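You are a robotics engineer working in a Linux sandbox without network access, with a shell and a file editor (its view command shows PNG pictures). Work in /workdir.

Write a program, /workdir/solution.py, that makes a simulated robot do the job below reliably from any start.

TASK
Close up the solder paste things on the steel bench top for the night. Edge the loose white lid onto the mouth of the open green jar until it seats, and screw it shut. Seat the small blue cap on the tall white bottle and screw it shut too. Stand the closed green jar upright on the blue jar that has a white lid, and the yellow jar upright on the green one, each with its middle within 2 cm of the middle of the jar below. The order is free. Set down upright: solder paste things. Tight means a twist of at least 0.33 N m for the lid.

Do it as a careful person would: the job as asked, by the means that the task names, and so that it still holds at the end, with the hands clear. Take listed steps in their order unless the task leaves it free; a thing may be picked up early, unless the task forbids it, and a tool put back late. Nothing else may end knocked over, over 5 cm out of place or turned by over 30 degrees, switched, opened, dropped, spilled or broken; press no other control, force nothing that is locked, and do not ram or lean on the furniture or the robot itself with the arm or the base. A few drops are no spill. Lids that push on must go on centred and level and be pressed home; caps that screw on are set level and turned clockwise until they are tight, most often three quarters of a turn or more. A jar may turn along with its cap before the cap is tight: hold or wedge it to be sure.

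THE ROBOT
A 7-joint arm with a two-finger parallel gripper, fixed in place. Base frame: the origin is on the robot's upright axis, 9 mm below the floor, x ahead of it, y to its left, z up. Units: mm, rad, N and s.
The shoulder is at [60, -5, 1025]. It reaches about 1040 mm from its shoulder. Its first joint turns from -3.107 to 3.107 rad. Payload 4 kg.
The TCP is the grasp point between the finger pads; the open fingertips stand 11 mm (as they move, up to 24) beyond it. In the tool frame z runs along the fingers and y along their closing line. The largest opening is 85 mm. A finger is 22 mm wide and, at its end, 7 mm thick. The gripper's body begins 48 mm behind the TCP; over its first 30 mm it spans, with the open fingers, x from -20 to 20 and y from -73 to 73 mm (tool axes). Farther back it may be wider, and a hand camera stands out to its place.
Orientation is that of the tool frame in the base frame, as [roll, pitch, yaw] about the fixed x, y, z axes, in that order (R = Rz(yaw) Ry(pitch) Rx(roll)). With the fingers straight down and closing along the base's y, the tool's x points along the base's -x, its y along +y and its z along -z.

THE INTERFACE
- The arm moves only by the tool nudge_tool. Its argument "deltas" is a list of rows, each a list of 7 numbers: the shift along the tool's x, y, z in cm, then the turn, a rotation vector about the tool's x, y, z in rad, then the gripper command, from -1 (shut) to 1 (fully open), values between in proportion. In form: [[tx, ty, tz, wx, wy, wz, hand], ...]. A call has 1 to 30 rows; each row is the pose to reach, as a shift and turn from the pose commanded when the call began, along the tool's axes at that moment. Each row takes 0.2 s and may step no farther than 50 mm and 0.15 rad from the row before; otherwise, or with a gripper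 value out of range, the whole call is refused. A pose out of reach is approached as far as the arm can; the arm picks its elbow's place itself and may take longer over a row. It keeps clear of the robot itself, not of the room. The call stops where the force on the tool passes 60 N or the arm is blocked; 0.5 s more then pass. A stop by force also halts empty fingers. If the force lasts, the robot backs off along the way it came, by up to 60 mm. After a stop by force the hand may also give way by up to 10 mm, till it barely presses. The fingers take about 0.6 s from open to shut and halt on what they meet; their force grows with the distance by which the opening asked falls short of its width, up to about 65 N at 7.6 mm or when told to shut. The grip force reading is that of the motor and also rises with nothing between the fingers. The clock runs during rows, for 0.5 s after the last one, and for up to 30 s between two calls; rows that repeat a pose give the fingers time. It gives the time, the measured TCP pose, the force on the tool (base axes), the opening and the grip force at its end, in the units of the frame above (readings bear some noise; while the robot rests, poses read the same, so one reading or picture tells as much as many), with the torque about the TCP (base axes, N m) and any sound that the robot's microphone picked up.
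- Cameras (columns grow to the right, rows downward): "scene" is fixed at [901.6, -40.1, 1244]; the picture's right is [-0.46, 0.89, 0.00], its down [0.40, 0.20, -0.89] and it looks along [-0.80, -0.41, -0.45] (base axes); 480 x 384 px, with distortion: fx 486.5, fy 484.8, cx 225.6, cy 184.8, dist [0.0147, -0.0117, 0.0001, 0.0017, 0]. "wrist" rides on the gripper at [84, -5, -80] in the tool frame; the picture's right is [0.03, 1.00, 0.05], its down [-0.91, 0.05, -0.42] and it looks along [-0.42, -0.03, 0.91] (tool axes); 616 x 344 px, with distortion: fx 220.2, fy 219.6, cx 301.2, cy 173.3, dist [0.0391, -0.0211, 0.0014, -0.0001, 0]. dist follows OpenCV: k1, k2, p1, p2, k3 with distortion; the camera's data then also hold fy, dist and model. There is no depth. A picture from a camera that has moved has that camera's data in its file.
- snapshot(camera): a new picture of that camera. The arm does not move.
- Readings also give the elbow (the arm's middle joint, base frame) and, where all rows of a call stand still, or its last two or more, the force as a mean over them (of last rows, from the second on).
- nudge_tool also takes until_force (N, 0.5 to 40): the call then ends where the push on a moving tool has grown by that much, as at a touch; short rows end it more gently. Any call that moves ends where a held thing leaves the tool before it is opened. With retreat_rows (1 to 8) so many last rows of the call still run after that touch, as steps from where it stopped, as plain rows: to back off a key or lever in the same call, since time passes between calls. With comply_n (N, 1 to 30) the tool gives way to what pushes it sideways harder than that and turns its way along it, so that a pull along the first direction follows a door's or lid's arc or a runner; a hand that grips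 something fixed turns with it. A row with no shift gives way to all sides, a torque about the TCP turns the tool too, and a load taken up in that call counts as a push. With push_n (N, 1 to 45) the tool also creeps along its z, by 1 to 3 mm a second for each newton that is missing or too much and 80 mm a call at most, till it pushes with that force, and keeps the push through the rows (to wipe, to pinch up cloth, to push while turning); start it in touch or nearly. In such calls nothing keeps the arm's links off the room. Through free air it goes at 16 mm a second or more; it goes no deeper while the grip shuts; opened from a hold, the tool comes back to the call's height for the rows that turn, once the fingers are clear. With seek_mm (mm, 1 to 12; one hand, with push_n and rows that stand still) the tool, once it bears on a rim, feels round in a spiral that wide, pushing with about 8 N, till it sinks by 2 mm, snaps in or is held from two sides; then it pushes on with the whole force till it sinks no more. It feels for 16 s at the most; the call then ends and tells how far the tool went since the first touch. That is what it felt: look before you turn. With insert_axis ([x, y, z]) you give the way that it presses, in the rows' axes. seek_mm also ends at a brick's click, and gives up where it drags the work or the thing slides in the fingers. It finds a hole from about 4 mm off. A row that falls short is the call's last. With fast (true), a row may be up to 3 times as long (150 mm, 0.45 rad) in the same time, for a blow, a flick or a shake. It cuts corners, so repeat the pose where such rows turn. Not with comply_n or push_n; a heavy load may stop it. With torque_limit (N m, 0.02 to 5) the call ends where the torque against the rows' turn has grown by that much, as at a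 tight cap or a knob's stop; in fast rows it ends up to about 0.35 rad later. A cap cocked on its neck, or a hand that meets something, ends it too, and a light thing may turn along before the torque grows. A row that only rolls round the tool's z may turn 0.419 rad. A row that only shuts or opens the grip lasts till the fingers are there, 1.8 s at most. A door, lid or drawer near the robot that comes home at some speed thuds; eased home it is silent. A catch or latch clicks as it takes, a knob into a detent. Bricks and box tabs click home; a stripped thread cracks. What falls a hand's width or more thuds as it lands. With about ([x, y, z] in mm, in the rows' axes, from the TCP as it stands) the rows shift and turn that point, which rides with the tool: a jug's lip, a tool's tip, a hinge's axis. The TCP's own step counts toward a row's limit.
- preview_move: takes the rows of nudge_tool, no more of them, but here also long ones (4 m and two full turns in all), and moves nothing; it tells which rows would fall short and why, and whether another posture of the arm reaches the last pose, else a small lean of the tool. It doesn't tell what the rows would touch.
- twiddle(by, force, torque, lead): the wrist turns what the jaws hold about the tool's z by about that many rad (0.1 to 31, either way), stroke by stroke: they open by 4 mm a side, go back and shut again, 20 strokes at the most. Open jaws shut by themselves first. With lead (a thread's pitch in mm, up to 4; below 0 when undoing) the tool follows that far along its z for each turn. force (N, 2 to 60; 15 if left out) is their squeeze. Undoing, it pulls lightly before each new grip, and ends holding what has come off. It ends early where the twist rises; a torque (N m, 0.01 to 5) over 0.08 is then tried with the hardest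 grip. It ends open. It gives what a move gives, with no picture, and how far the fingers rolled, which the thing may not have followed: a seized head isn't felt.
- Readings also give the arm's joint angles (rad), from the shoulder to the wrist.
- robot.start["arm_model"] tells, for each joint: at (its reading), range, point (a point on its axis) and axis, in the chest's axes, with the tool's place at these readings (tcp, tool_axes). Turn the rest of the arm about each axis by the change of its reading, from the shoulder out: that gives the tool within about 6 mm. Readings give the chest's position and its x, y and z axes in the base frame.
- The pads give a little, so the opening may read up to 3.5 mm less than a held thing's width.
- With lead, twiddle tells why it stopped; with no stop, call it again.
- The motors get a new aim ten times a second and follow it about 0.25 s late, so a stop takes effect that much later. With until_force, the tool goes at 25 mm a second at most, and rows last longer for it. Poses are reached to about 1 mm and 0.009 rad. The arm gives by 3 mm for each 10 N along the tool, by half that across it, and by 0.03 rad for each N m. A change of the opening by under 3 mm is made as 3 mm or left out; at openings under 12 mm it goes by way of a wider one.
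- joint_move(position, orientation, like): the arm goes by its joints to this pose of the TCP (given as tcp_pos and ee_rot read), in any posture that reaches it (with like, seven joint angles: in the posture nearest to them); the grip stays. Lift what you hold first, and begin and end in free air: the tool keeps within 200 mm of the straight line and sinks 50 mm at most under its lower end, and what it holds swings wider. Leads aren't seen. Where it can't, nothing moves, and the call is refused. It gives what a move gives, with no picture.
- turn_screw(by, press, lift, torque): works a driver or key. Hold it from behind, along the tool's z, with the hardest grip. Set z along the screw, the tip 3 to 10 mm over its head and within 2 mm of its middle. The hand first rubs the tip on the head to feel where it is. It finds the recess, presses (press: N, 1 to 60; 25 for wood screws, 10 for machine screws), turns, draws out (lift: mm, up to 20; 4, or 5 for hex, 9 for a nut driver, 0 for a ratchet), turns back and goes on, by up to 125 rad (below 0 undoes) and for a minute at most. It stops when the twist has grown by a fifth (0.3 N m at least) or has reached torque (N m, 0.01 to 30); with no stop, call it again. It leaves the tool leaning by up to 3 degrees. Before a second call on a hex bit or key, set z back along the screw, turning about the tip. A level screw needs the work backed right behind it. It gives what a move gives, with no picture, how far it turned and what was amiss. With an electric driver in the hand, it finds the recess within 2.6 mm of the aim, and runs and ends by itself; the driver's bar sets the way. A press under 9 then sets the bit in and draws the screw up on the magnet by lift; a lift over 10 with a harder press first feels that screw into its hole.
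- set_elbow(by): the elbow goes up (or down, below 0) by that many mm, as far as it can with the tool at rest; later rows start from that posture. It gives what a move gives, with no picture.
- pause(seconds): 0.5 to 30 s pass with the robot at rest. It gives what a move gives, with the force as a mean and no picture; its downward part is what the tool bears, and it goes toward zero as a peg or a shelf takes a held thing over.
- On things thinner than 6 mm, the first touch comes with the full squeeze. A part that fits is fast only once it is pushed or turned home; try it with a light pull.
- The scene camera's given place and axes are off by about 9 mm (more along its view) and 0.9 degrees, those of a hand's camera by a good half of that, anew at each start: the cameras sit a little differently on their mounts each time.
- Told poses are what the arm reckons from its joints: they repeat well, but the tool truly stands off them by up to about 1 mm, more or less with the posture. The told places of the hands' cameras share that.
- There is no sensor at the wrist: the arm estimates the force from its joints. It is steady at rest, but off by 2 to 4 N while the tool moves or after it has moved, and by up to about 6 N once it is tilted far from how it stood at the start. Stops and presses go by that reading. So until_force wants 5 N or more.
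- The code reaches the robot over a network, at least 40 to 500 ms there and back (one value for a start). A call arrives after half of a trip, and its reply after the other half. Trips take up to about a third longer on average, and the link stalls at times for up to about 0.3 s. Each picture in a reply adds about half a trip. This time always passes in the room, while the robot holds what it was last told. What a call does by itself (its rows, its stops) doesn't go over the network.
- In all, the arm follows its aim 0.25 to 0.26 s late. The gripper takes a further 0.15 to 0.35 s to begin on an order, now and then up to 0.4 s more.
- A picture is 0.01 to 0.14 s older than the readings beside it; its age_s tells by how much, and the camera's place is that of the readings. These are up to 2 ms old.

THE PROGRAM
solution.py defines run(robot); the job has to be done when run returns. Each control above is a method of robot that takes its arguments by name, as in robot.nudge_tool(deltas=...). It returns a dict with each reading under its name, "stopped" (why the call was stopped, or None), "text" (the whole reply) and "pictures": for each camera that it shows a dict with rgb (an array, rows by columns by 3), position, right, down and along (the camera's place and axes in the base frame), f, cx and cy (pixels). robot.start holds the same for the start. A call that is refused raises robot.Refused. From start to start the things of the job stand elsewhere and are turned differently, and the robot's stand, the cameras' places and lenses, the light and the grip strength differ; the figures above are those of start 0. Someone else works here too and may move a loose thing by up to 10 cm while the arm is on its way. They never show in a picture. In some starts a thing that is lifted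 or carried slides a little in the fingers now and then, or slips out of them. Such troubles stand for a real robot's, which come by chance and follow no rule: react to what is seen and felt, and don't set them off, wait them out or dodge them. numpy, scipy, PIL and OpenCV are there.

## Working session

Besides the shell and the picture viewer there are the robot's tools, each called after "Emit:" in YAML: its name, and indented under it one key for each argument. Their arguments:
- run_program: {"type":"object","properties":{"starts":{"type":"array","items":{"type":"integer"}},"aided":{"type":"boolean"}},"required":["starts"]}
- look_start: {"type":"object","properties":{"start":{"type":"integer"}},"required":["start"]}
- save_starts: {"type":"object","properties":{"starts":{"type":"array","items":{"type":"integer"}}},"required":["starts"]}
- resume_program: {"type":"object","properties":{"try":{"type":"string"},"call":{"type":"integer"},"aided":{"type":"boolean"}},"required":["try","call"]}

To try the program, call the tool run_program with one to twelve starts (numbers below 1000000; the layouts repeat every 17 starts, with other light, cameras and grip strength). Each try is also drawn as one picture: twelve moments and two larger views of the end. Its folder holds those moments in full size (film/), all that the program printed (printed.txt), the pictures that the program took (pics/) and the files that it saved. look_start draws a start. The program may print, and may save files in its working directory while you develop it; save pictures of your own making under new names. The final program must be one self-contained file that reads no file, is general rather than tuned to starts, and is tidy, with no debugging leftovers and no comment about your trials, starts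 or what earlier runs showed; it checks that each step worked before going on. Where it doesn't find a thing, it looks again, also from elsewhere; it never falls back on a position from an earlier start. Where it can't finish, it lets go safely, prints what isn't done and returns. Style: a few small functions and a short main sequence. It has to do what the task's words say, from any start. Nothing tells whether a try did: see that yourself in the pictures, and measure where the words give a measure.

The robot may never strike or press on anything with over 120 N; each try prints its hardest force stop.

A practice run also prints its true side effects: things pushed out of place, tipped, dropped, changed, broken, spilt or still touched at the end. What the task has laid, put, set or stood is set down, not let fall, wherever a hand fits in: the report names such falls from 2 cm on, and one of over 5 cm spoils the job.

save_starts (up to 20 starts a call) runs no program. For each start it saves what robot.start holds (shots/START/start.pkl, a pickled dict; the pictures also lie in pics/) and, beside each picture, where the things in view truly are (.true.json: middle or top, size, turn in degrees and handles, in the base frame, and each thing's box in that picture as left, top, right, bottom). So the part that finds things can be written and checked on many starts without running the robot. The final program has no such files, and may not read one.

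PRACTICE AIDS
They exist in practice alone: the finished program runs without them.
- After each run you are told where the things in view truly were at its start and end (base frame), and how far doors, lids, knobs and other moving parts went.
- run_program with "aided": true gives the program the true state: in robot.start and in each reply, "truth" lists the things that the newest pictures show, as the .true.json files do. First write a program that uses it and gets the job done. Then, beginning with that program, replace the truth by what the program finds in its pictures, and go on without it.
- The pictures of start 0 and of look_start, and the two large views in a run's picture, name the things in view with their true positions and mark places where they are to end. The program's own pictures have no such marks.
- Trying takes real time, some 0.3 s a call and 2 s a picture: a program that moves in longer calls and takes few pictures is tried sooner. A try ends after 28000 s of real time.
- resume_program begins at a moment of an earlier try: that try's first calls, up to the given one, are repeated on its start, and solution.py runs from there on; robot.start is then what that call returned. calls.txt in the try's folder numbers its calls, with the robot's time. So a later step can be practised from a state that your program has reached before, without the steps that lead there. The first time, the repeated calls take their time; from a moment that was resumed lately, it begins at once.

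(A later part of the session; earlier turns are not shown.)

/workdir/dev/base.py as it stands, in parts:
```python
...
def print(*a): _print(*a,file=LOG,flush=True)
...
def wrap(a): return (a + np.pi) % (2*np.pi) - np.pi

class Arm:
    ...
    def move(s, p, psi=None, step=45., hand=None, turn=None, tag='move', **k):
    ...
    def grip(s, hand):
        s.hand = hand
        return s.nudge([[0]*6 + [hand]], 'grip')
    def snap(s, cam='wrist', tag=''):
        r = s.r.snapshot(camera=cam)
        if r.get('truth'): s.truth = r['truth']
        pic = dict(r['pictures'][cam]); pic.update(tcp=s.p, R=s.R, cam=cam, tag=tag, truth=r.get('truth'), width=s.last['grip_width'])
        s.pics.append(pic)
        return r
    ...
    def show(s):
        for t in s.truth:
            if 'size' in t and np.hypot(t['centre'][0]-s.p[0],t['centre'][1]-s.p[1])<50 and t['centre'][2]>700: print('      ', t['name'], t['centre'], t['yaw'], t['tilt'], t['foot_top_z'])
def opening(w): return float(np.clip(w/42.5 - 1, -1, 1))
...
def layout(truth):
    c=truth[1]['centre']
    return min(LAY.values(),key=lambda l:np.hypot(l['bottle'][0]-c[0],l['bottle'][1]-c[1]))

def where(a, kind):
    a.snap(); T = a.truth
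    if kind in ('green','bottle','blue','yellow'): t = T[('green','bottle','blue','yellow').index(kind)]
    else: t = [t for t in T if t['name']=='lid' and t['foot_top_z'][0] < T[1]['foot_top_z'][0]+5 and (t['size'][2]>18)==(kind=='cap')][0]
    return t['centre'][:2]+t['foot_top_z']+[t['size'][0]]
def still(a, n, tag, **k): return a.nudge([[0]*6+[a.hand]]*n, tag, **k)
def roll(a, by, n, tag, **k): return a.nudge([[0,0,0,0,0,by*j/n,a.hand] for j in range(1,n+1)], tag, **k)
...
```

Emit:
run_program:
  starts: [2,36,4,3,11,13]
  aided: true

```text
start 2: the program ran to its end; ended at 127 s after 93 calls; force stops 0; side effects: old paste/cap is still touched; picture: runs/010_start2/film.png
truly, at the start (base frame, mm): solder paste jar middle [414.0, -301.0, 801.0], turned -125.0 degrees; alcohol bottle middle [428.0, -567.0, 864.0], turned 67.0 degrees; solder paste jar middle [585.0, -63.0, 801.0], turned -158.0 degrees; solder paste jar middle [670.0, 38.0, 801.0], turned 65.0 degrees; lid middle [585.0, -63.0, 832.0], turned -158.0 degrees; lid middle [388.0, -216.0, 777.0], turned 51.0 degrees; lid middle [509.0, -273.0, 773.0], turned 6.0 degrees; lid middle [670.0, 38.0, 832.0], turned 65.0 degrees; paste mixer start button middle [708.0, -183.0, 817.0], slid to -0.0 (shut 0.0, open 4.0); viscometer spindle middle [607.0, -505.0, 1006.0], turned to 0.0 degrees (shut 0.0, open 360.0)
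truly, at the end (base frame, mm): solder paste jar middle [328.0, -286.0, 801.0], turned -124.0 degrees; alcohol bottle middle [428.0, -567.0, 864.0], turned 67.0 degrees; solder paste jar middle [585.0, -63.0, 801.0], turned -158.0 degrees; solder paste jar middle [665.0, 35.0, 801.0], turned 31.0 degrees; lid middle [665.0, 35.0, 832.0], turned 31.0 degrees; lid middle [585.0, -63.0, 832.0], turned -158.0 degrees; paste mixer time dial middle [766.0, -106.0, 811.0], turned to 0.0 degrees (shut 0.0, open 180.0); paste mixer power switch middle [829.0, -32.0, 811.0], turned to 0.0 degrees (shut 0.0, open 90.0); paste mixer start button middle [708.0, -183.0, 817.0], slid to -0.0 (shut 0.0, open 4.0); paste mixer lid middle [872.0, -197.0, 969.0], turned to -0.0 degrees (shut 0.0, open 85.0); lid middle [509.0, -273.0, 773.0], turned 6.0 degrees; lid middle [388.0, -216.0, 777.0], turned 51.0 degrees; spatulas drawer middle [490.0, -253.0, 605.0], slid to 0.0 (shut 0.0, open 352.0)
truly, parts that move: paste mixer start button slides from 0 (shut) to 4 (open) mm: -0 at the start, -0 to -0 on the way, -0 at the end; viscometer spindle turns from 0 (shut) to 360 (open) degrees: 0 at the start, 0 to 0 on the way, 0 at the end; paste mixer time dial turns from 0 (shut) to 180 (open) degrees: 0 at the start, 0 to 0 on the way, 0 at the end; viscometer head slides from 0 (shut) to 54 (open) mm: 0 at the start, 0 to 0 on the way, 0 at the end; viscometer power switch turns from 0 (shut) to 90 (open) degrees: 0 at the start, 0 to 0 on the way, 0 at the end; tension gauge power switch turns from 0 (shut) to 90 (open) degrees: 0 at the start, 0 to 0 on the way, 0 at the end; spatulas drawer slides from 0 (shut) to 352 (open) mm: 0 at the start, 0 to 0 on the way, 0 at the end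; paste mixer lid turns from 0 (shut) to 85 (open) degrees: -0 at the start, -0 to -0 on the way, -0 at the end

start 36: the program ran to its end; ended at 125 s after 93 calls; force stops 0; side effects: none; picture: runs/010_start36/film.png
truly, at the start (base frame, mm): solder paste jar middle [414.0, -301.0, 801.0], turned -125.0 degrees; alcohol bottle middle [428.0, -567.0, 864.0], turned 67.0 degrees; solder paste jar middle [585.0, -63.0, 801.0], turned -158.0 degrees; solder paste jar middle [670.0, 38.0, 801.0], turned 65.0 degrees
truly, at the end (base frame, mm): solder paste jar middle [414.0, -301.0, 801.0], turned -125.0 degrees; alcohol bottle middle [428.0, -567.0, 864.0], turned 67.0 degrees; solder paste jar middle [585.0, -63.0, 801.0], turned -158.0 degrees; solder paste jar middle [673.0, 33.0, 801.0], turned 30.0 degrees; lid middle [673.0, 33.0, 832.0], turned 30.0 degrees; lid middle [585.0, -63.0, 832.0], turned -158.0 degrees; paste mixer time dial middle [766.0, -106.0, 811.0], turned to 0.0 degrees (shut 0.0, open 180.0); paste mixer power switch middle [829.0, -32.0, 811.0], turned to 0.0 degrees (shut 0.0, open 90.0); paste mixer start button middle [708.0, -183.0, 817.0], slid to -0.0 (shut 0.0, open 4.0); paste mixer lid middle [872.0, -197.0, 969.0], turned to -0.0 degrees (shut 0.0, open 85.0); lid middle [509.0, -273.0, 773.0], turned 6.0 degrees; lid middle [388.0, -216.0, 777.0], turned 51.0 degrees; spatulas drawer middle [490.0, -253.0, 605.0], slid to 0.0 (shut 0.0, open 352.0)
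truly, parts that move: viscometer spindle turns from 0 (shut) to 360 (open) degrees: 0 at the start, 0 to 0 on the way, 0 at the end; viscometer head slides from 0 (shut) to 54 (open) mm: 0 at the start, 0 to 0 on the way, 0 at the end; viscometer power switch turns from 0 (shut) to 90 (open) degrees: 0 at the start, 0 to 0 on the way, 0 at the end; paste mixer start button slides from 0 (shut) to 4 (open) mm: -0 at the start, -0 to -0 on the way, -0 at the end; tension gauge power switch turns from 0 (shut) to 90 (open) degrees: 0 at the start, 0 to 0 on the way, 0 at the end; spatulas drawer slides from 0 (shut) to 352 (open) mm: 0 at the start, 0 to 0 on the way, 0 at the end; paste mixer time dial turns from 0 (shut) to 180 (open) degrees: 0 at the start, 0 to 0 on the way, 0 at the end; paste mixer lid turns from 0 (shut) to 85 (open) degrees: -0 at the start, -0 to -0 on the way, -0 at the end

start 4: the program ran to its end; ended at 105 s after 85 calls; force stops 0; side effects: none; picture: runs/010_start4/film.png
truly, at the start (base frame, mm): solder paste jar middle [344.0, -590.0, 767.0], turned -136.0 degrees; alcohol bottle middle [144.0, -668.0, 828.0], turned 40.0 degrees; solder paste jar middle [390.0, -484.0, 767.0], turned 150.0 degrees; solder paste jar middle [504.0, -516.0, 767.0], turned -9.0 degrees; lid middle [150.0, -414.0, 744.0], turned -53.0 degrees; viscometer spindle middle [-23.0, -741.0, 963.0], turned to 0.0 degrees (shut 0.0, open 360.0); lid middle [184.0, -554.0, 741.0], turned -62.0 degrees; viscometer head middle [-29.0, -786.0, 1051.0], slid to 0.0 (shut 0.0, open 52.0); viscometer power switch middle [-14.0, -654.0, 777.0], turned to 0.0 degrees (shut 0.0, open 90.0); paste mixer start button middle [285.0, -643.0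, 782.0], slid to -0.0 (shut 0.0, open 4.0); lid middle [390.0, -484.0, 797.0], turned 150.0 degrees; paste mixer lid middle [365.0, -780.0, 928.0], turned to -0.0 degrees (shut 0.0, open 85.0); paste mixer time dial middle [378.0, -646.0, 777.0], turned to 0.0 degrees (shut 0.0, open 180.0)
truly, at the end (base frame, mm): solder paste jar middle [344.0, -590.0, 767.0], turned -136.0 degrees; alcohol bottle middle [144.0, -668.0, 828.0], turned 40.0 degrees; solder paste jar middle [390.0, -484.0, 767.0], turned 150.0 degrees; solder paste jar middle [508.0, -523.0, 767.0], turned -47.0 degrees; lid middle [508.0, -523.0, 797.0], turned -47.0 degrees; lid middle [390.0, -484.0, 797.0], turned 150.0 degrees; paste mixer power switch middle [470.0, -655.0, 777.0], turned to 0.0 degrees (shut 0.0, open 90.0); paste mixer time dial middle [378.0, -646.0, 777.0], turned to 0.0 degrees (shut 0.0, open 180.0); paste mixer start button middle [285.0, -643.0, 782.0], slid to -0.0 (shut 0.0, open 4.0); paste mixer lid middle [365.0, -780.0, 928.0], turned to -0.0 degrees (shut 0.0, open 85.0); lid middle [184.0, -554.0, 741.0], turned -62.0 degrees; lid middle [150.0, -414.0, 744.0], turned -53.0 degrees
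truly, parts that move: viscometer spindle turns from 0 (shut) to 360 (open) degrees: 0 at the start, 0 to 0 on the way, 0 at the end; viscometer head slides from 0 (shut) to 52 (open) mm: 0 at the start, 0 to 0 on the way, 0 at the end; viscometer power switch turns from 0 (shut) to 90 (open) degrees: 0 at the start, 0 to 0 on the way, 0 at the end; paste mixer start button slides from 0 (shut) to 4 (open) mm: -0 at the start, -0 to -0 on the way, -0 at the end; paste mixer lid turns from 0 (shut) to 85 (open) degrees: -0 at the start, -0 to -0 on the way, -0 at the end; paste mixer time dial turns from 0 (shut) to 180 (open) degrees: 0 at the start, 0 to 0 on the way, 0 at the end; paste mixer power switch turns from 0 (shut) to 90 (open) degrees: 0 at the start, 0 to 0 on the way, 0 at the end; spatulas drawer slides from 0 (shut) to 337 (open) mm: 0 at the start, 0 to 0 on the way, 0 at the end

start 3: the program ran to its end; ended at 125 s after 87 calls; force stops 0; side effects: none; picture: runs/010_start3/film.png
truly, at the start (base frame, mm): solder paste jar middle [549.0, -444.0, 854.0], turned -145.0 degrees; alcohol bottle middle [234.0, -374.0, 921.0], turned 39.0 degrees; solder paste jar middle [559.0, -156.0, 854.0], turned -161.0 degrees; solder paste jar middle [646.0, -58.0, 854.0], turned 61.0 degrees; lid middle [355.0, -315.0, 828.0], turned 0.0 degrees; lid middle [559.0, -156.0, 887.0], turned -161.0 degrees; lid middle [470.0, -378.0, 825.0], turned 25.0 degrees; viscometer spindle middle [607.0, -574.0, 1071.0], turned to 0.0 degrees (shut 0.0, open 360.0); viscometer power switch middle [537.0, -509.0, 864.0], turned to 0.0 degrees (shut 0.0, open 90.0); lid middle [646.0, -58.0, 887.0], turned 61.0 degrees; viscometer head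 middle [643.0, -611.0, 1169.0], slid to 0.0 (shut 0.0, open 58.0); paste mixer start button middle [729.0, -238.0, 871.0], slid to -0.0 (shut 0.0, open 4.0)
truly, at the end (base frame, mm): solder paste jar middle [549.0, -444.0, 854.0], turned -145.0 degrees; alcohol bottle middle [234.0, -374.0, 921.0], turned 39.0 degrees; solder paste jar middle [559.0, -156.0, 854.0], turned -161.0 degrees; solder paste jar middle [641.0, -54.0, 854.0], turned 22.0 degrees; lid middle [641.0, -54.0, 887.0], turned 22.0 degrees; lid middle [559.0, -156.0, 887.0], turned -161.0 degrees; paste mixer time dial middle [795.0, -158.0, 864.0], turned to 0.0 degrees (shut 0.0, open 180.0); paste mixer start button middle [729.0, -238.0, 871.0], slid to -0.0 (shut 0.0, open 4.0); paste mixer power switch middle [865.0, -83.0, 864.0], turned to 0.0 degrees (shut 0.0, open 90.0); paste mixer lid middle [904.0, -260.0, 1032.0], turned to -0.0 degrees (shut 0.0, open 85.0); lid middle [470.0, -378.0, 825.0], turned 25.0 degrees; lid middle [355.0, -315.0, 828.0], turned 0.0 degrees; spatulas drawer middle [496.0, -301.0, 645.0], slid to 0.0 (shut 0.0, open 374.0)
truly, parts that move: viscometer spindle turns from 0 (shut) to 360 (open) degrees: 0 at the start, 0 to 0 on the way, 0 at the end; viscometer power switch turns from 0 (shut) to 90 (open) degrees: 0 at the start, 0 to 0 on the way, 0 at the end; viscometer head slides from 0 (shut) to 58 (open) mm: 0 at the start, 0 to 0 on the way, 0 at the end; paste mixer start button slides from 0 (shut) to 4 (open) mm: -0 at the start, -0 to -0 on the way, -0 at the end; paste mixer time dial turns from 0 (shut) to 180 (open) degrees: 0 at the start, 0 to 0 on the way, 0 at the end; spatulas drawer slides from 0 (shut) to 374 (open) mm: 0 at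 the start, 0 to 0 on the way, 0 at the end; paste mixer lid turns from 0 (shut) to 85 (open) degrees: -0 at the start, -0 to -0 on the way, -0 at the end; paste mixer power switch turns from 0 (shut) to 90 (open) degrees: 0 at the start, 0 to 0 on the way, 0 at the end

start 11: the program ran to its end; ended at 86 s after 91 calls; force stops 0; side effects: none; picture: runs/010_start11/film.png
truly, at the start (base frame, mm): solder paste jar middle [717.0, -277.0, 868.0], turned -149.0 degrees; alcohol bottle middle [350.0, -417.0, 935.0], turned 40.0 degrees; solder paste jar middle [653.0, 13.0, 868.0], turned -130.0 degrees; solder paste jar middle [756.0, 128.0, 868.0], turned 60.0 degrees; lid middle [463.0, -178.0, 842.0], turned 23.0 degrees; viscometer power switch middle [588.0, -402.0, 878.0], turned to 0.0 degrees (shut 0.0, open 90.0); viscometer spindle middle [664.0, -462.0, 1087.0], turned to 0.0 degrees (shut 0.0, open 360.0); lid middle [595.0, -235.0, 838.0], turned 24.0 degrees
truly, at the end (base frame, mm): solder paste jar middle [717.0, -277.0, 868.0], turned -149.0 degrees; alcohol bottle middle [350.0, -417.0, 935.0], turned 40.0 degrees; solder paste jar middle [653.0, 13.0, 868.0], turned -130.0 degrees; solder paste jar middle [757.0, 123.0, 868.0], turned 44.0 degrees; lid middle [757.0, 123.0, 901.0], turned 44.0 degrees; lid middle [653.0, 13.0, 901.0], turned -130.0 degrees; paste mixer power switch middle [880.0, 56.0, 878.0], turned to 0.0 degrees (shut 0.0, open 90.0); paste mixer time dial middle [816.0, -26.0, 878.0], turned to 0.0 degrees (shut 0.0, open 180.0); paste mixer start button middle [757.0, -112.0, 884.0], slid to -0.0 (shut 0.0, open 4.0); paste mixer lid middle [935.0, -119.0, 1048.0], turned to -0.0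 degrees (shut 0.0, open 85.0); lid middle [595.0, -235.0, 838.0], turned 24.0 degrees; lid middle [463.0, -178.0, 842.0], turned 23.0 degrees
truly, parts that move: viscometer power switch turns from 0 (shut) to 90 (open) degrees: 0 at the start, 0 to 0 on the way, 0 at the end; viscometer spindle turns from 0 (shut) to 360 (open) degrees: 0 at the start, 0 to 0 on the way, 0 at the end; viscometer head slides from 0 (shut) to 58 (open) mm: 0 at the start, 0 to 0 on the way, 0 at the end; paste mixer start button slides from 0 (shut) to 4 (open) mm: -0 at the start, -0 to -0 on the way, -0 at the end; spatulas drawer slides from 0 (shut) to 378 (open) mm: 0 at the start, 0 to 0 on the way, 0 at the end; paste mixer time dial turns from 0 (shut) to 180 (open) degrees: 0 at the start, 0 to 0 on the way, 0 at the end; paste mixer lid turns from 0 (shut) to 85 (open) degrees: -0 at the start, -0 to -0 on the way, -0 at the end; paste mixer power switch turns from 0 (shut) to 90 (open) degrees: 0 at the start, 0 to 0 on the way, 0 at the end

start 13: the program ran to its end; ended at 83 s after 71 calls; force stops 0; side effects: none; picture: runs/010_start13/film.png
truly, at the start (base frame, mm): solder paste jar middle [292.0, -652.0, 892.0], turned -13.0 degrees; alcohol bottle middle [25.0, -599.0, 961.0], turned 17.0 degrees; solder paste jar middle [381.0, -378.0, 892.0], turned 176.0 degrees; solder paste jar middle [522.0, -385.0, 892.0], turned -11.0 degrees; lid middle [381.0, -378.0, 926.0], turned 176.0 degrees; lid middle [522.0, -385.0, 926.0], turned -11.0 degrees; lid middle [118.0, -372.0, 865.0], turned -15.0 degrees
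truly, at the end (base frame, mm): solder paste jar middle [292.0, -652.0, 892.0], turned -13.0 degrees; alcohol bottle middle [25.0, -599.0, 961.0], turned 17.0 degrees; solder paste jar middle [381.0, -378.0, 892.0], turned 176.0 degrees; solder paste jar middle [520.0, -383.0, 892.0], turned -51.0 degrees; lid middle [520.0, -383.0, 926.0], turned -51.0 degrees; lid middle [381.0, -378.0, 926.0], turned 176.0 degrees; paste mixer time dial middle [511.0, -559.0, 902.0], turned to 0.0 degrees (shut 0.0, open 180.0); paste mixer power switch middle [618.0, -548.0, 902.0], turned to 0.0 degrees (shut 0.0, open 90.0); paste mixer start button middle [406.0, -577.0, 909.0], slid to -0.0 (shut 0.0, open 4.0); paste mixer lid middle [527.0, -713.0, 1077.0], turned to -0.0 degrees (shut 0.0, open 85.0); lid middle [157.0, -522.0, 861.0], turned 35.0 degrees; lid middle [118.0, -372.0, 865.0], turned -15.0 degrees
truly, parts that move: viscometer spindle turns from 0 (shut) to 360 (open) degrees: 0 at the start, 0 to 0 on the way, 0 at the end; viscometer head slides from 0 (shut) to 60 (open) mm: 0 at the start, 0 to 0 on the way, 0 at the end; viscometer power switch turns from 0 (shut) to 90 (open) degrees: 0 at the start, 0 to 0 on the way, 0 at the end; paste mixer start button slides from 0 (shut) to 4 (open) mm: -0 at the start, -0 to -0 on the way, -0 at the end; spatulas drawer slides from 0 (shut) to 388 (open) mm: 0 at the start, 0 to 0 on the way, 0 at the end; paste mixer time dial turns from 0 (shut) to 180 (open) degrees: 0 at the start, 0 to 0 on the way, 0 at the end; paste mixer lid turns from 0 (shut) to 85 (open) degrees: -0 at the start, -0 to -0 on the way, -0 at the end; paste mixer power switch turns from 0 (shut) to 90 (open) degrees: 0 at the start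, 0 to 0 on the way, 0 at the end
```

```bash
cd /workdir; cat > dev/fr.py <<'E'
import sys,re,numpy as np
for f in sys.argv[1:]:
    T=open(f).read().split('\n'); print('==',f,[l[:150] for l in T if l.startswith('MOVED')],[l for l in T if l.startswith('skip')],sum('reach' in l for l in T))
    def get(l):
        v=[eval(x) for x in re.findall(r'\[[-\d., ]+\]',l)[:4]]; return v,float(re.search(r' w ([\d.]+)',l)[1])
    for tag in('push','s45','more','s55','unpush'):
        R=[get(l) for l in T if l.startswith(tag)]
        if R: print('  ',tag,'Tz',[r[0][3][2] for r in R],'F',R[-1][0][2],'T',R[-1][0][3][:2],'p',R[-1][0][0],'w',R[-1][1],[l.split('q7')[1][7:60] for l in T if l.startswith(tag) and 'None' not in l][:1])
E
python3 dev/fr.py runs/010*/log.txt; grep -h reach runs/010*/log.txt | head -2 | cut -c 120-500
```

```text
== runs/010_start11/log.txt ['MOVED yellow [756.0, 128.0, 830.0, 905.0, 69.0] [758.0, 124.0, 830.0, 905.0, 69.0] press [751.1 126.8 888.6]'] ['skip green_nadir'] 19
   push Tz [0.07] F [-4.7, -5.2, 40.2] T [0.26, 0.36] p [751.5, 124.7, 927.7] w 40.3 []
   s45 Tz [0.17, 0.21, 0.09, 0.05, -0.04, 0.15] F [0.4, -2.9, 38.8] T [0.0, 0.08] p [753.5, 126.2, 918.6] w 47.3 []
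   more Tz [-0.07] F [4.3, -0.8, 21.9] T [0.01, -0.14] p [752.8, 125.4, 903.1] w 67.2 []
   s55 Tz [-0.02, 0.06, -0.03, -0.07, 0.12, 0.02] F [-3.1, 0.7, 11.0] T [0.06, -0.03] p [751.1, 126.8, 888.6] w 73.2 []
   unpush Tz [-0.08] F [2.1, 0.9, 6.9] T [0.06, 0.08] p [750.1, 126.2, 891.3] w 73.2 []
== runs/010_start13/log.txt ['MOVED yellow [522.0, -385.0, 853.0, 930.0, 70.0] [520.0, -383.0, 853.0, 930.0, 70.0] after [ 519.8 -385.8  985.8]'] ['skip green_nadir', 'skip blue_high', 'skip blue_mid', 'skip blue_low', 'skip yellow_high', 'skip calib', 'skip calib', 'skip calib', 'skip calib', 'skip calib', 'skip calib'] 12
   push Tz [0.33] F [0.0, -0.1, 44.9] T [-0.38, -0.05] p [522.0, -385.6, 954.7] w 42.8 []
   s45 Tz [0.5, 0.34, 0.3, 0.24, 0.45, 0.49] F [0.7, 0.2, 45.3] T [-0.27, 0.07] p [521.6, -386.2, 954.8] w 42.2 []
   more Tz [0.21] F [0.0, 1.5, 50.6] T [-0.09, 0.08] p [521.5, -386.1, 954.6] w 42.5 []
   s55 Tz [0.37, 0.54, 0.47, 0.69, 0.51, 0.31] F [-0.8, 0.5, 51.4] T [-0.09, 0.24] p [521.6, -386.2, 954.5] w 42.8 []
   unpush Tz [0.16] F [1.8, 1.8, 1.2] T [-0.16, 0.05] p [519.4, -385.2, 957.5] w 37.7 [' stopped in row 6: the held thing left the tool; the ']
== runs/010_start2/log.txt ['MOVED green [414.0, -301.0, 766.0, 836.0, 64.0] [328.0, -286.0, 766.0, 836.0, 64.0] green_low [ 414.1 -301.2  875.9]', 'MOVED yellow [670.0, 38.0, 766.0, 836.0, 64.0] [665.0, 35.0, 766.0, 836.0, 64.0] press [662.2  37.7 827.1]'] [] 3
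   push Tz [0.06] F [-1.8, -0.9, 43.3] T [0.16, -0.16] p [670.4, 38.3, 861.3] w 33.2 []
   s45 Tz [0.24, 0.34, 0.22, 0.41, 0.41, 0.28] F [-0.3, -0.4, 42.3] T [-0.17, -0.09] p [671.1, 37.4, 861.0] w 35.2 []
   more Tz [0.12] F [6.1, 0.2, 23.4] T [0.11, -0.12] p [669.1, 37.8, 840.3] w 60.8 []
   s55 Tz [0.25, 0.18, 0.21, 0.15, 0.18, 0.23] F [-0.4, -2.8, 8.7] T [0.49, -0.15] p [662.2, 37.7, 827.1] w 71.2 []
   unpush Tz [0.19] F [1.8, -2.9, 6.2] T [0.5, -0.07] p [662.2, 37.9, 830.0] w 69.5 []
== runs/010_start3/log.txt ['MOVED yellow [646.0, -58.0, 817.0, 891.0, 68.0] [641.0, -54.0, 817.0, 891.0, 68.0] press [642.6 -57.5 915.9]'] ['skip cap_low', 'skip green_low', 'skip green_nadir'] 7
   push Tz [0.09] F [-0.1, -0.4, 46.1] T [0.02, -0.2] p [646.9, -59.0, 915.9] w 41.2 []
   s45 Tz [0.33, 0.86, 0.81, 0.34, 0.6, 0.82] F [-1.1, 0.0, 45.9] T [0.12, 0.16] p [646.0, -59.2, 916.7] w 38.0 []
   more Tz [0.04] F [4.8, -2.2, 53.8] T [0.31, -0.35] p [646.7, -59.4, 916.0] w 40.3 []
   s55 Tz [0.9, 0.88, 0.88, 0.77, 0.9, 0.84] F [-3.1, 0.2, 54.3] T [0.81, -0.05] p [642.6, -57.5, 915.9] w 40.3 []
   unpush Tz [0.26] F [-0.1, 0.0, 0.6] T [-0.12, -0.01] p [643.3, -58.4, 918.8] w 37.6 [' stopped in row 5: the held thing left the tool; the ']
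== runs/010_start36/log.txt ['MOVED yellow [670.0, 38.0, 766.0, 836.0, 64.0] [673.0, 33.0, 766.0, 836.0, 64.0] press [672.3  36.5 862.4]'] [] 3
   push Tz [0.21] F [-0.2, 0.3, 46.5] T [-0.04, 0.38] p [668.6, 38.9, 862.8] w 25.6 []
   s45 Tz [0.59, -0.03, 0.58, 0.46, 0.57, 0.47] F [-0.9, -0.2, 47.7] T [-0.11, 0.21] p [669.5, 38.0, 862.5] w 25.6 []
   more Tz [0.15] F [-1.4, 0.5, 51.5] T [-0.17, 0.26] p [669.9, 38.3, 860.7] w 35.6 []
   s55 Tz [0.65, 0.63, 0.68, 0.65, 0.02, 0.08] F [-2.5, -0.4, 4.0] T [0.06, 0.06] p [672.3, 36.5, 862.4] w 32.8 [' stopped in row 1: the arm was blocked; the commanded']
   unpush Tz [0.02] F [-1.3, -0.7, 4.3] T [0.11, 0.06] p [672.1, 36.8, 862.3] w 32.8 []
== runs/010_start4/log.txt ['MOVED yellow [504.0, -516.0, 734.0, 801.0, 61.0] [510.0, -525.0, 734.0, 801.0, 61.0] press [ 509.8 -524.2  824.9]', 'MOVED yellow [510.0, -525.0, 734.0, 801.0, 61.0] [508.0, -523.0, 734.0, 801.0, 61.0] after [ 508.2 -520.2  856.6]'] ['skip bottle_nadir', 'skip green_mid', 'skip green_low', 'skip green_nadir'] 3
   push Tz [-0.04] F [1.0, 1.5, 3.3] T [0.39, 0.49] p [504.3, -516.6, 827.7] w 27.9 [' stopped in row 12: the arm was blocked; the commande']
   s45 Tz [-0.05, 0.08, -0.1, 0.18, 0.24, 0.24] F [0.4, 3.5, 37.9] T [-0.08, 0.82] p [509.8, -522.3, 826.1] w 30.8 []
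   more Tz [-0.02] F [2.0, -1.6, 37.6] T [-0.05, 0.56] p [510.2, -524.0, 821.3] w 46.0 []
   s55 Tz [0.3, 0.38, 0.39, 0.41, 0.46, 0.45] F [1.5, 0.0, 42.9] T [0.19, 0.54] p [509.8, -524.2, 824.9] w 33.6 []
   unpush Tz [0.07] F [2.3, 0.1, 0.4] T [0.12, 0.29] p [507.3, -520.7, 827.5] w 31.5 [' stopped in row 6: the held thing left the tool; the ']
.59 None ['out of reach, approached as far as the arm can: row 1 (row 1: joint 6 at its end (1 is at the shoulder); short by 23.0 mm and 0.0 rad)']
92 None ['out of reach, approached as far as the arm can: row 1 (row 1: joint 6 at its end (1 is at the shoulder); short by 37.0 mm and 0.017 rad)']
```

```bash
cd /workdir; cat > dev/e7.py <<'E'
def run(robot):
    a = Arm(robot)
    L = layout(a.truth); t=L['yellow']; z0=t[2]
    az=np.arctan2(t[1],t[0]-60); psi=az-2.1
    a.move([*t[:2], t[3]+150], psi, hand=opening(80))
    a.move([*t[:2], t[3]+40], psi); t=where(a,'yellow')
    a.move([*t[:2], t[3]+7], psi); a.move([*t[:2], t[3]+7], psi)
    a.grip(-1)
    still(a,10,'push',push_n=35,comply_n=1)
    def steps(d,n):
        out=[]
        for i in range(n):
            r=robot.nudge_tool(deltas=[[0,0,0,0,0,d,-1]]); a.last=r
            out.append('%.3f:%.2f'%(wrap(psi-a.psi),r['torque'][2]))
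        print('steps',d,*out,r['force'],r['tcp_pos'],r['grasp_force']); a.snap(); a.show()
    steps(-.01,14); steps(-.05,3)
    steps(.04,4); steps(.01,18)
    steps(-.01,12); steps(-.05,3)
    roll(a,.5,10,'lim',torque_limit=.22); a.snap(); a.show()
    still(a,10,'push',push_n=35,comply_n=1)
    steps(-.01,10)
E
cat dev/base.py dev/e7.py > solution.py
```

```text
(no output)
```

Emit:
run_program:
  starts: [3]
  aided: true

```text
start 3: the program ran to its end; ended at 97 s after 81 calls; force stops 0; side effects: old paste/cap is still touched; picture: runs/011_start3/film.png
truly, at the start (base frame, mm): solder paste jar middle [549.0, -444.0, 854.0], turned -145.0 degrees; alcohol bottle middle [234.0, -374.0, 921.0], turned 39.0 degrees; solder paste jar middle [559.0, -156.0, 854.0], turned -161.0 degrees; solder paste jar middle [646.0, -58.0, 854.0], turned 61.0 degrees; lid middle [355.0, -315.0, 828.0], turned 0.0 degrees; lid middle [559.0, -156.0, 887.0], turned -161.0 degrees; lid middle [470.0, -378.0, 825.0], turned 25.0 degrees; viscometer spindle middle [607.0, -574.0, 1071.0], turned to 0.0 degrees (shut 0.0, open 360.0); viscometer power switch middle [537.0, -509.0, 864.0], turned to 0.0 degrees (shut 0.0, open 90.0); lid middle [646.0, -58.0, 887.0], turned 61.0 degrees; viscometer head middle [643.0, -611.0, 1169.0], slid to 0.0 (shut 0.0, open 58.0); paste mixer start button middle [729.0, -238.0, 871.0], slid to -0.0 (shut 0.0, open 4.0)
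truly, at the end (base frame, mm): solder paste jar middle [549.0, -444.0, 854.0], turned -145.0 degrees; alcohol bottle middle [234.0, -374.0, 921.0], turned 39.0 degrees; solder paste jar middle [559.0, -156.0, 854.0], turned -161.0 degrees; solder paste jar middle [645.0, -58.0, 854.0], turned 59.0 degrees; lid middle [645.0, -58.0, 887.0], turned 63.0 degrees; lid middle [559.0, -156.0, 887.0], turned -161.0 degrees; paste mixer time dial middle [795.0, -158.0, 864.0], turned to 0.0 degrees (shut 0.0, open 180.0); paste mixer start button middle [729.0, -238.0, 871.0], slid to -0.0 (shut 0.0, open 4.0); paste mixer power switch middle [865.0, -83.0, 864.0], turned to 0.0 degrees (shut 0.0, open 90.0); paste mixer lid middle [904.0, -260.0, 1032.0], turned to -0.0 degrees (shut 0.0, open 85.0); lid middle [470.0, -378.0, 825.0], turned 25.0 degrees; spatulas drawer middle [496.0, -301.0, 645.0], slid to 0.0 (shut 0.0, open 374.0); lid middle [355.0, -315.0, 828.0], turned 0.0 degrees; paste spatula middle [405.0, -230.0, 625.0], turned -123.0 degrees
truly, parts that move: viscometer spindle turns from 0 (shut) to 360 (open) degrees: 0 at the start, 0 to 0 on the way, 0 at the end; viscometer power switch turns from 0 (shut) to 90 (open) degrees: 0 at the start, 0 to 0 on the way, 0 at the end; viscometer head slides from 0 (shut) to 58 (open) mm: 0 at the start, 0 to 0 on the way, 0 at the end; paste mixer start button slides from 0 (shut) to 4 (open) mm: -0 at the start, -0 to -0 on the way, -0 at the end; paste mixer time dial turns from 0 (shut) to 180 (open) degrees: 0 at the start, 0 to 0 on the way, 0 at the end; paste mixer power switch turns from 0 (shut) to 90 (open) degrees: 0 at the start, 0 to 0 on the way, 0 at the end; paste mixer lid turns from 0 (shut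) to 85 (open) degrees: -0 at the start, -0 to -0 on the way, -0 at the end; spatulas drawer slides from 0 (shut) to 374 (open) mm: 0 at the start, 0 to 0 on the way, 0 at the end
```

```bash
cd /workdir; d=$(ls -d runs/* | tail -1); echo $d; cut -c1-330 $d/log.txt | grep -v ^move
```

```text
runs/011_start3
grip t9.2 [646.2, -57.7, 898.1] [-3.136, -0.004, -2.198] F [-0.1, -2.2, -0.4] T [-0.17, 0.05, 0.12] w 57.2 g 29.8 q7 -2.073 None []
push t12.1 [646.2, -58.0, 897.9] [-3.14, -0.002, -2.196] F [-1.5, 0.4, 35.1] T [-0.05, -0.04, 0.06] w 57.2 g 29.5 q7 -2.066 None []
steps -0.01 -0.003:0.07 -0.007:-0.21 -0.017:-0.18 -0.029:-0.18 -0.038:-0.16 -0.049:-0.19 -0.059:-0.21 -0.070:-0.14 -0.078:-0.18 -0.087:-0.11 -0.098:-0.15 -0.108:-0.17 -0.119:-0.13 -0.127:-0.15 [-1.9, 1.5, 34.2] [646.2, -57.7, 897.7] 30.2
       solder paste jar [646.0, -58.0, 854.0] 61.0 0 [817.0, 891.0]
       lid [646.0, -58.0, 887.0] 66.0 0 [879.0, 895.0]
steps -0.05 -0.180:-0.19 -0.228:-0.19 -0.281:-0.09 [-1.8, 0.9, 34.0] [646.1, -57.7, 897.9] 29.9
       solder paste jar [646.0, -58.0, 854.0] 61.0 0 [817.0, 891.0]
       lid [646.0, -58.0, 887.0] 75.0 0 [879.0, 895.0]
steps 0.04 -0.254:0.31 -0.216:0.38 -0.180:0.31 -0.145:0.32 [-1.8, -0.8, 34.7] [646.3, -57.6, 897.9] 29.8
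       solder paste jar [646.0, -58.0, 854.0] 61.0 0 [817.0, 891.0]
       lid [646.0, -58.0, 887.0] 67.0 0 [879.0, 895.0]
steps 0.01 -0.134:0.29 -0.122:0.35 -0.113:0.37 -0.103:0.35 -0.087:0.36 -0.080:0.38 -0.072:0.33 -0.057:0.35 -0.052:0.30 -0.044:0.26 -0.035:0.55 -0.028:0.47 -0.017:0.50 -0.008:0.52 -0.001:0.50 0.009:0.59 0.023:0.58 0.031:0.58 [-0.5, -0.3, 35.0] [646.0, -58.2, 898.1] 29.5
       solder paste jar [645.0, -59.0, 854.0] 57.0 0 [817.0, 891.0]
       lid [645.0, -59.0, 887.0] 57.0 0 [879.0, 895.0]
steps -0.01 0.033:0.36 0.030:0.13 0.027:-0.14 0.023:-0.18 0.014:-0.27 0.004:-0.23 -0.005:-0.25 -0.014:-0.25 -0.028:-0.23 -0.037:-0.25 -0.045:-0.22 -0.054:-0.23 [0.7, -0.6, 35.4] [645.9, -58.4, 898.1] 29.6
       solder paste jar [645.0, -59.0, 854.0] 57.0 0 [817.0, 891.0]
       lid [645.0, -59.0, 887.0] 60.0 0 [879.0, 895.0]
steps -0.05 -0.106:-0.10 -0.155:-0.10 -0.208:-0.17 [1.1, 0.1, 34.9] [645.7, -58.3, 898.0] 29.6
       solder paste jar [645.0, -59.0, 854.0] 57.0 0 [817.0, 891.0]
       lid [645.0, -59.0, 887.0] 69.0 0 [879.0, 895.0]
lim t81.2 [645.4, -58.0, 898.0] [3.136, -0.007, -2.169] F [-1.3, -0.4, 0.5] T [-0.23, 0.19, 0.16] w 56.9 g 28.9 q7 -2.032 stopped in row 6: the torque grew by the amount asked; the commanded pose is now the measu []
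       solder paste jar [645.0, -58.0, 854.0] 58.0 0 [817.0, 891.0]
       lid [645.0, -58.0, 887.0] 59.0 0 [879.0, 895.0]
push t84.8 [645.2, -58.2, 897.9] [3.137, -0.002, -2.17] F [0.4, 0.7, 33.9] T [-0.31, 0.16, 0.08] w 56.9 g 29.8 q7 -2.025 None []
steps -0.01 -0.028:0.07 -0.037:-0.19 -0.047:-0.18 -0.056:-0.16 -0.064:-0.15 -0.073:-0.17 -0.084:-0.29 -0.092:-0.26 -0.103:-0.23 -0.112:-0.20 [1.4, 1.8, 33.9] [645.1, -58.4, 897.7] 29.1
       solder paste jar [645.0, -58.0, 854.0] 59.0 0 [817.0, 891.0]
       lid [645.0, -58.0, 887.0] 63.0 0 [879.0, 895.0]
```

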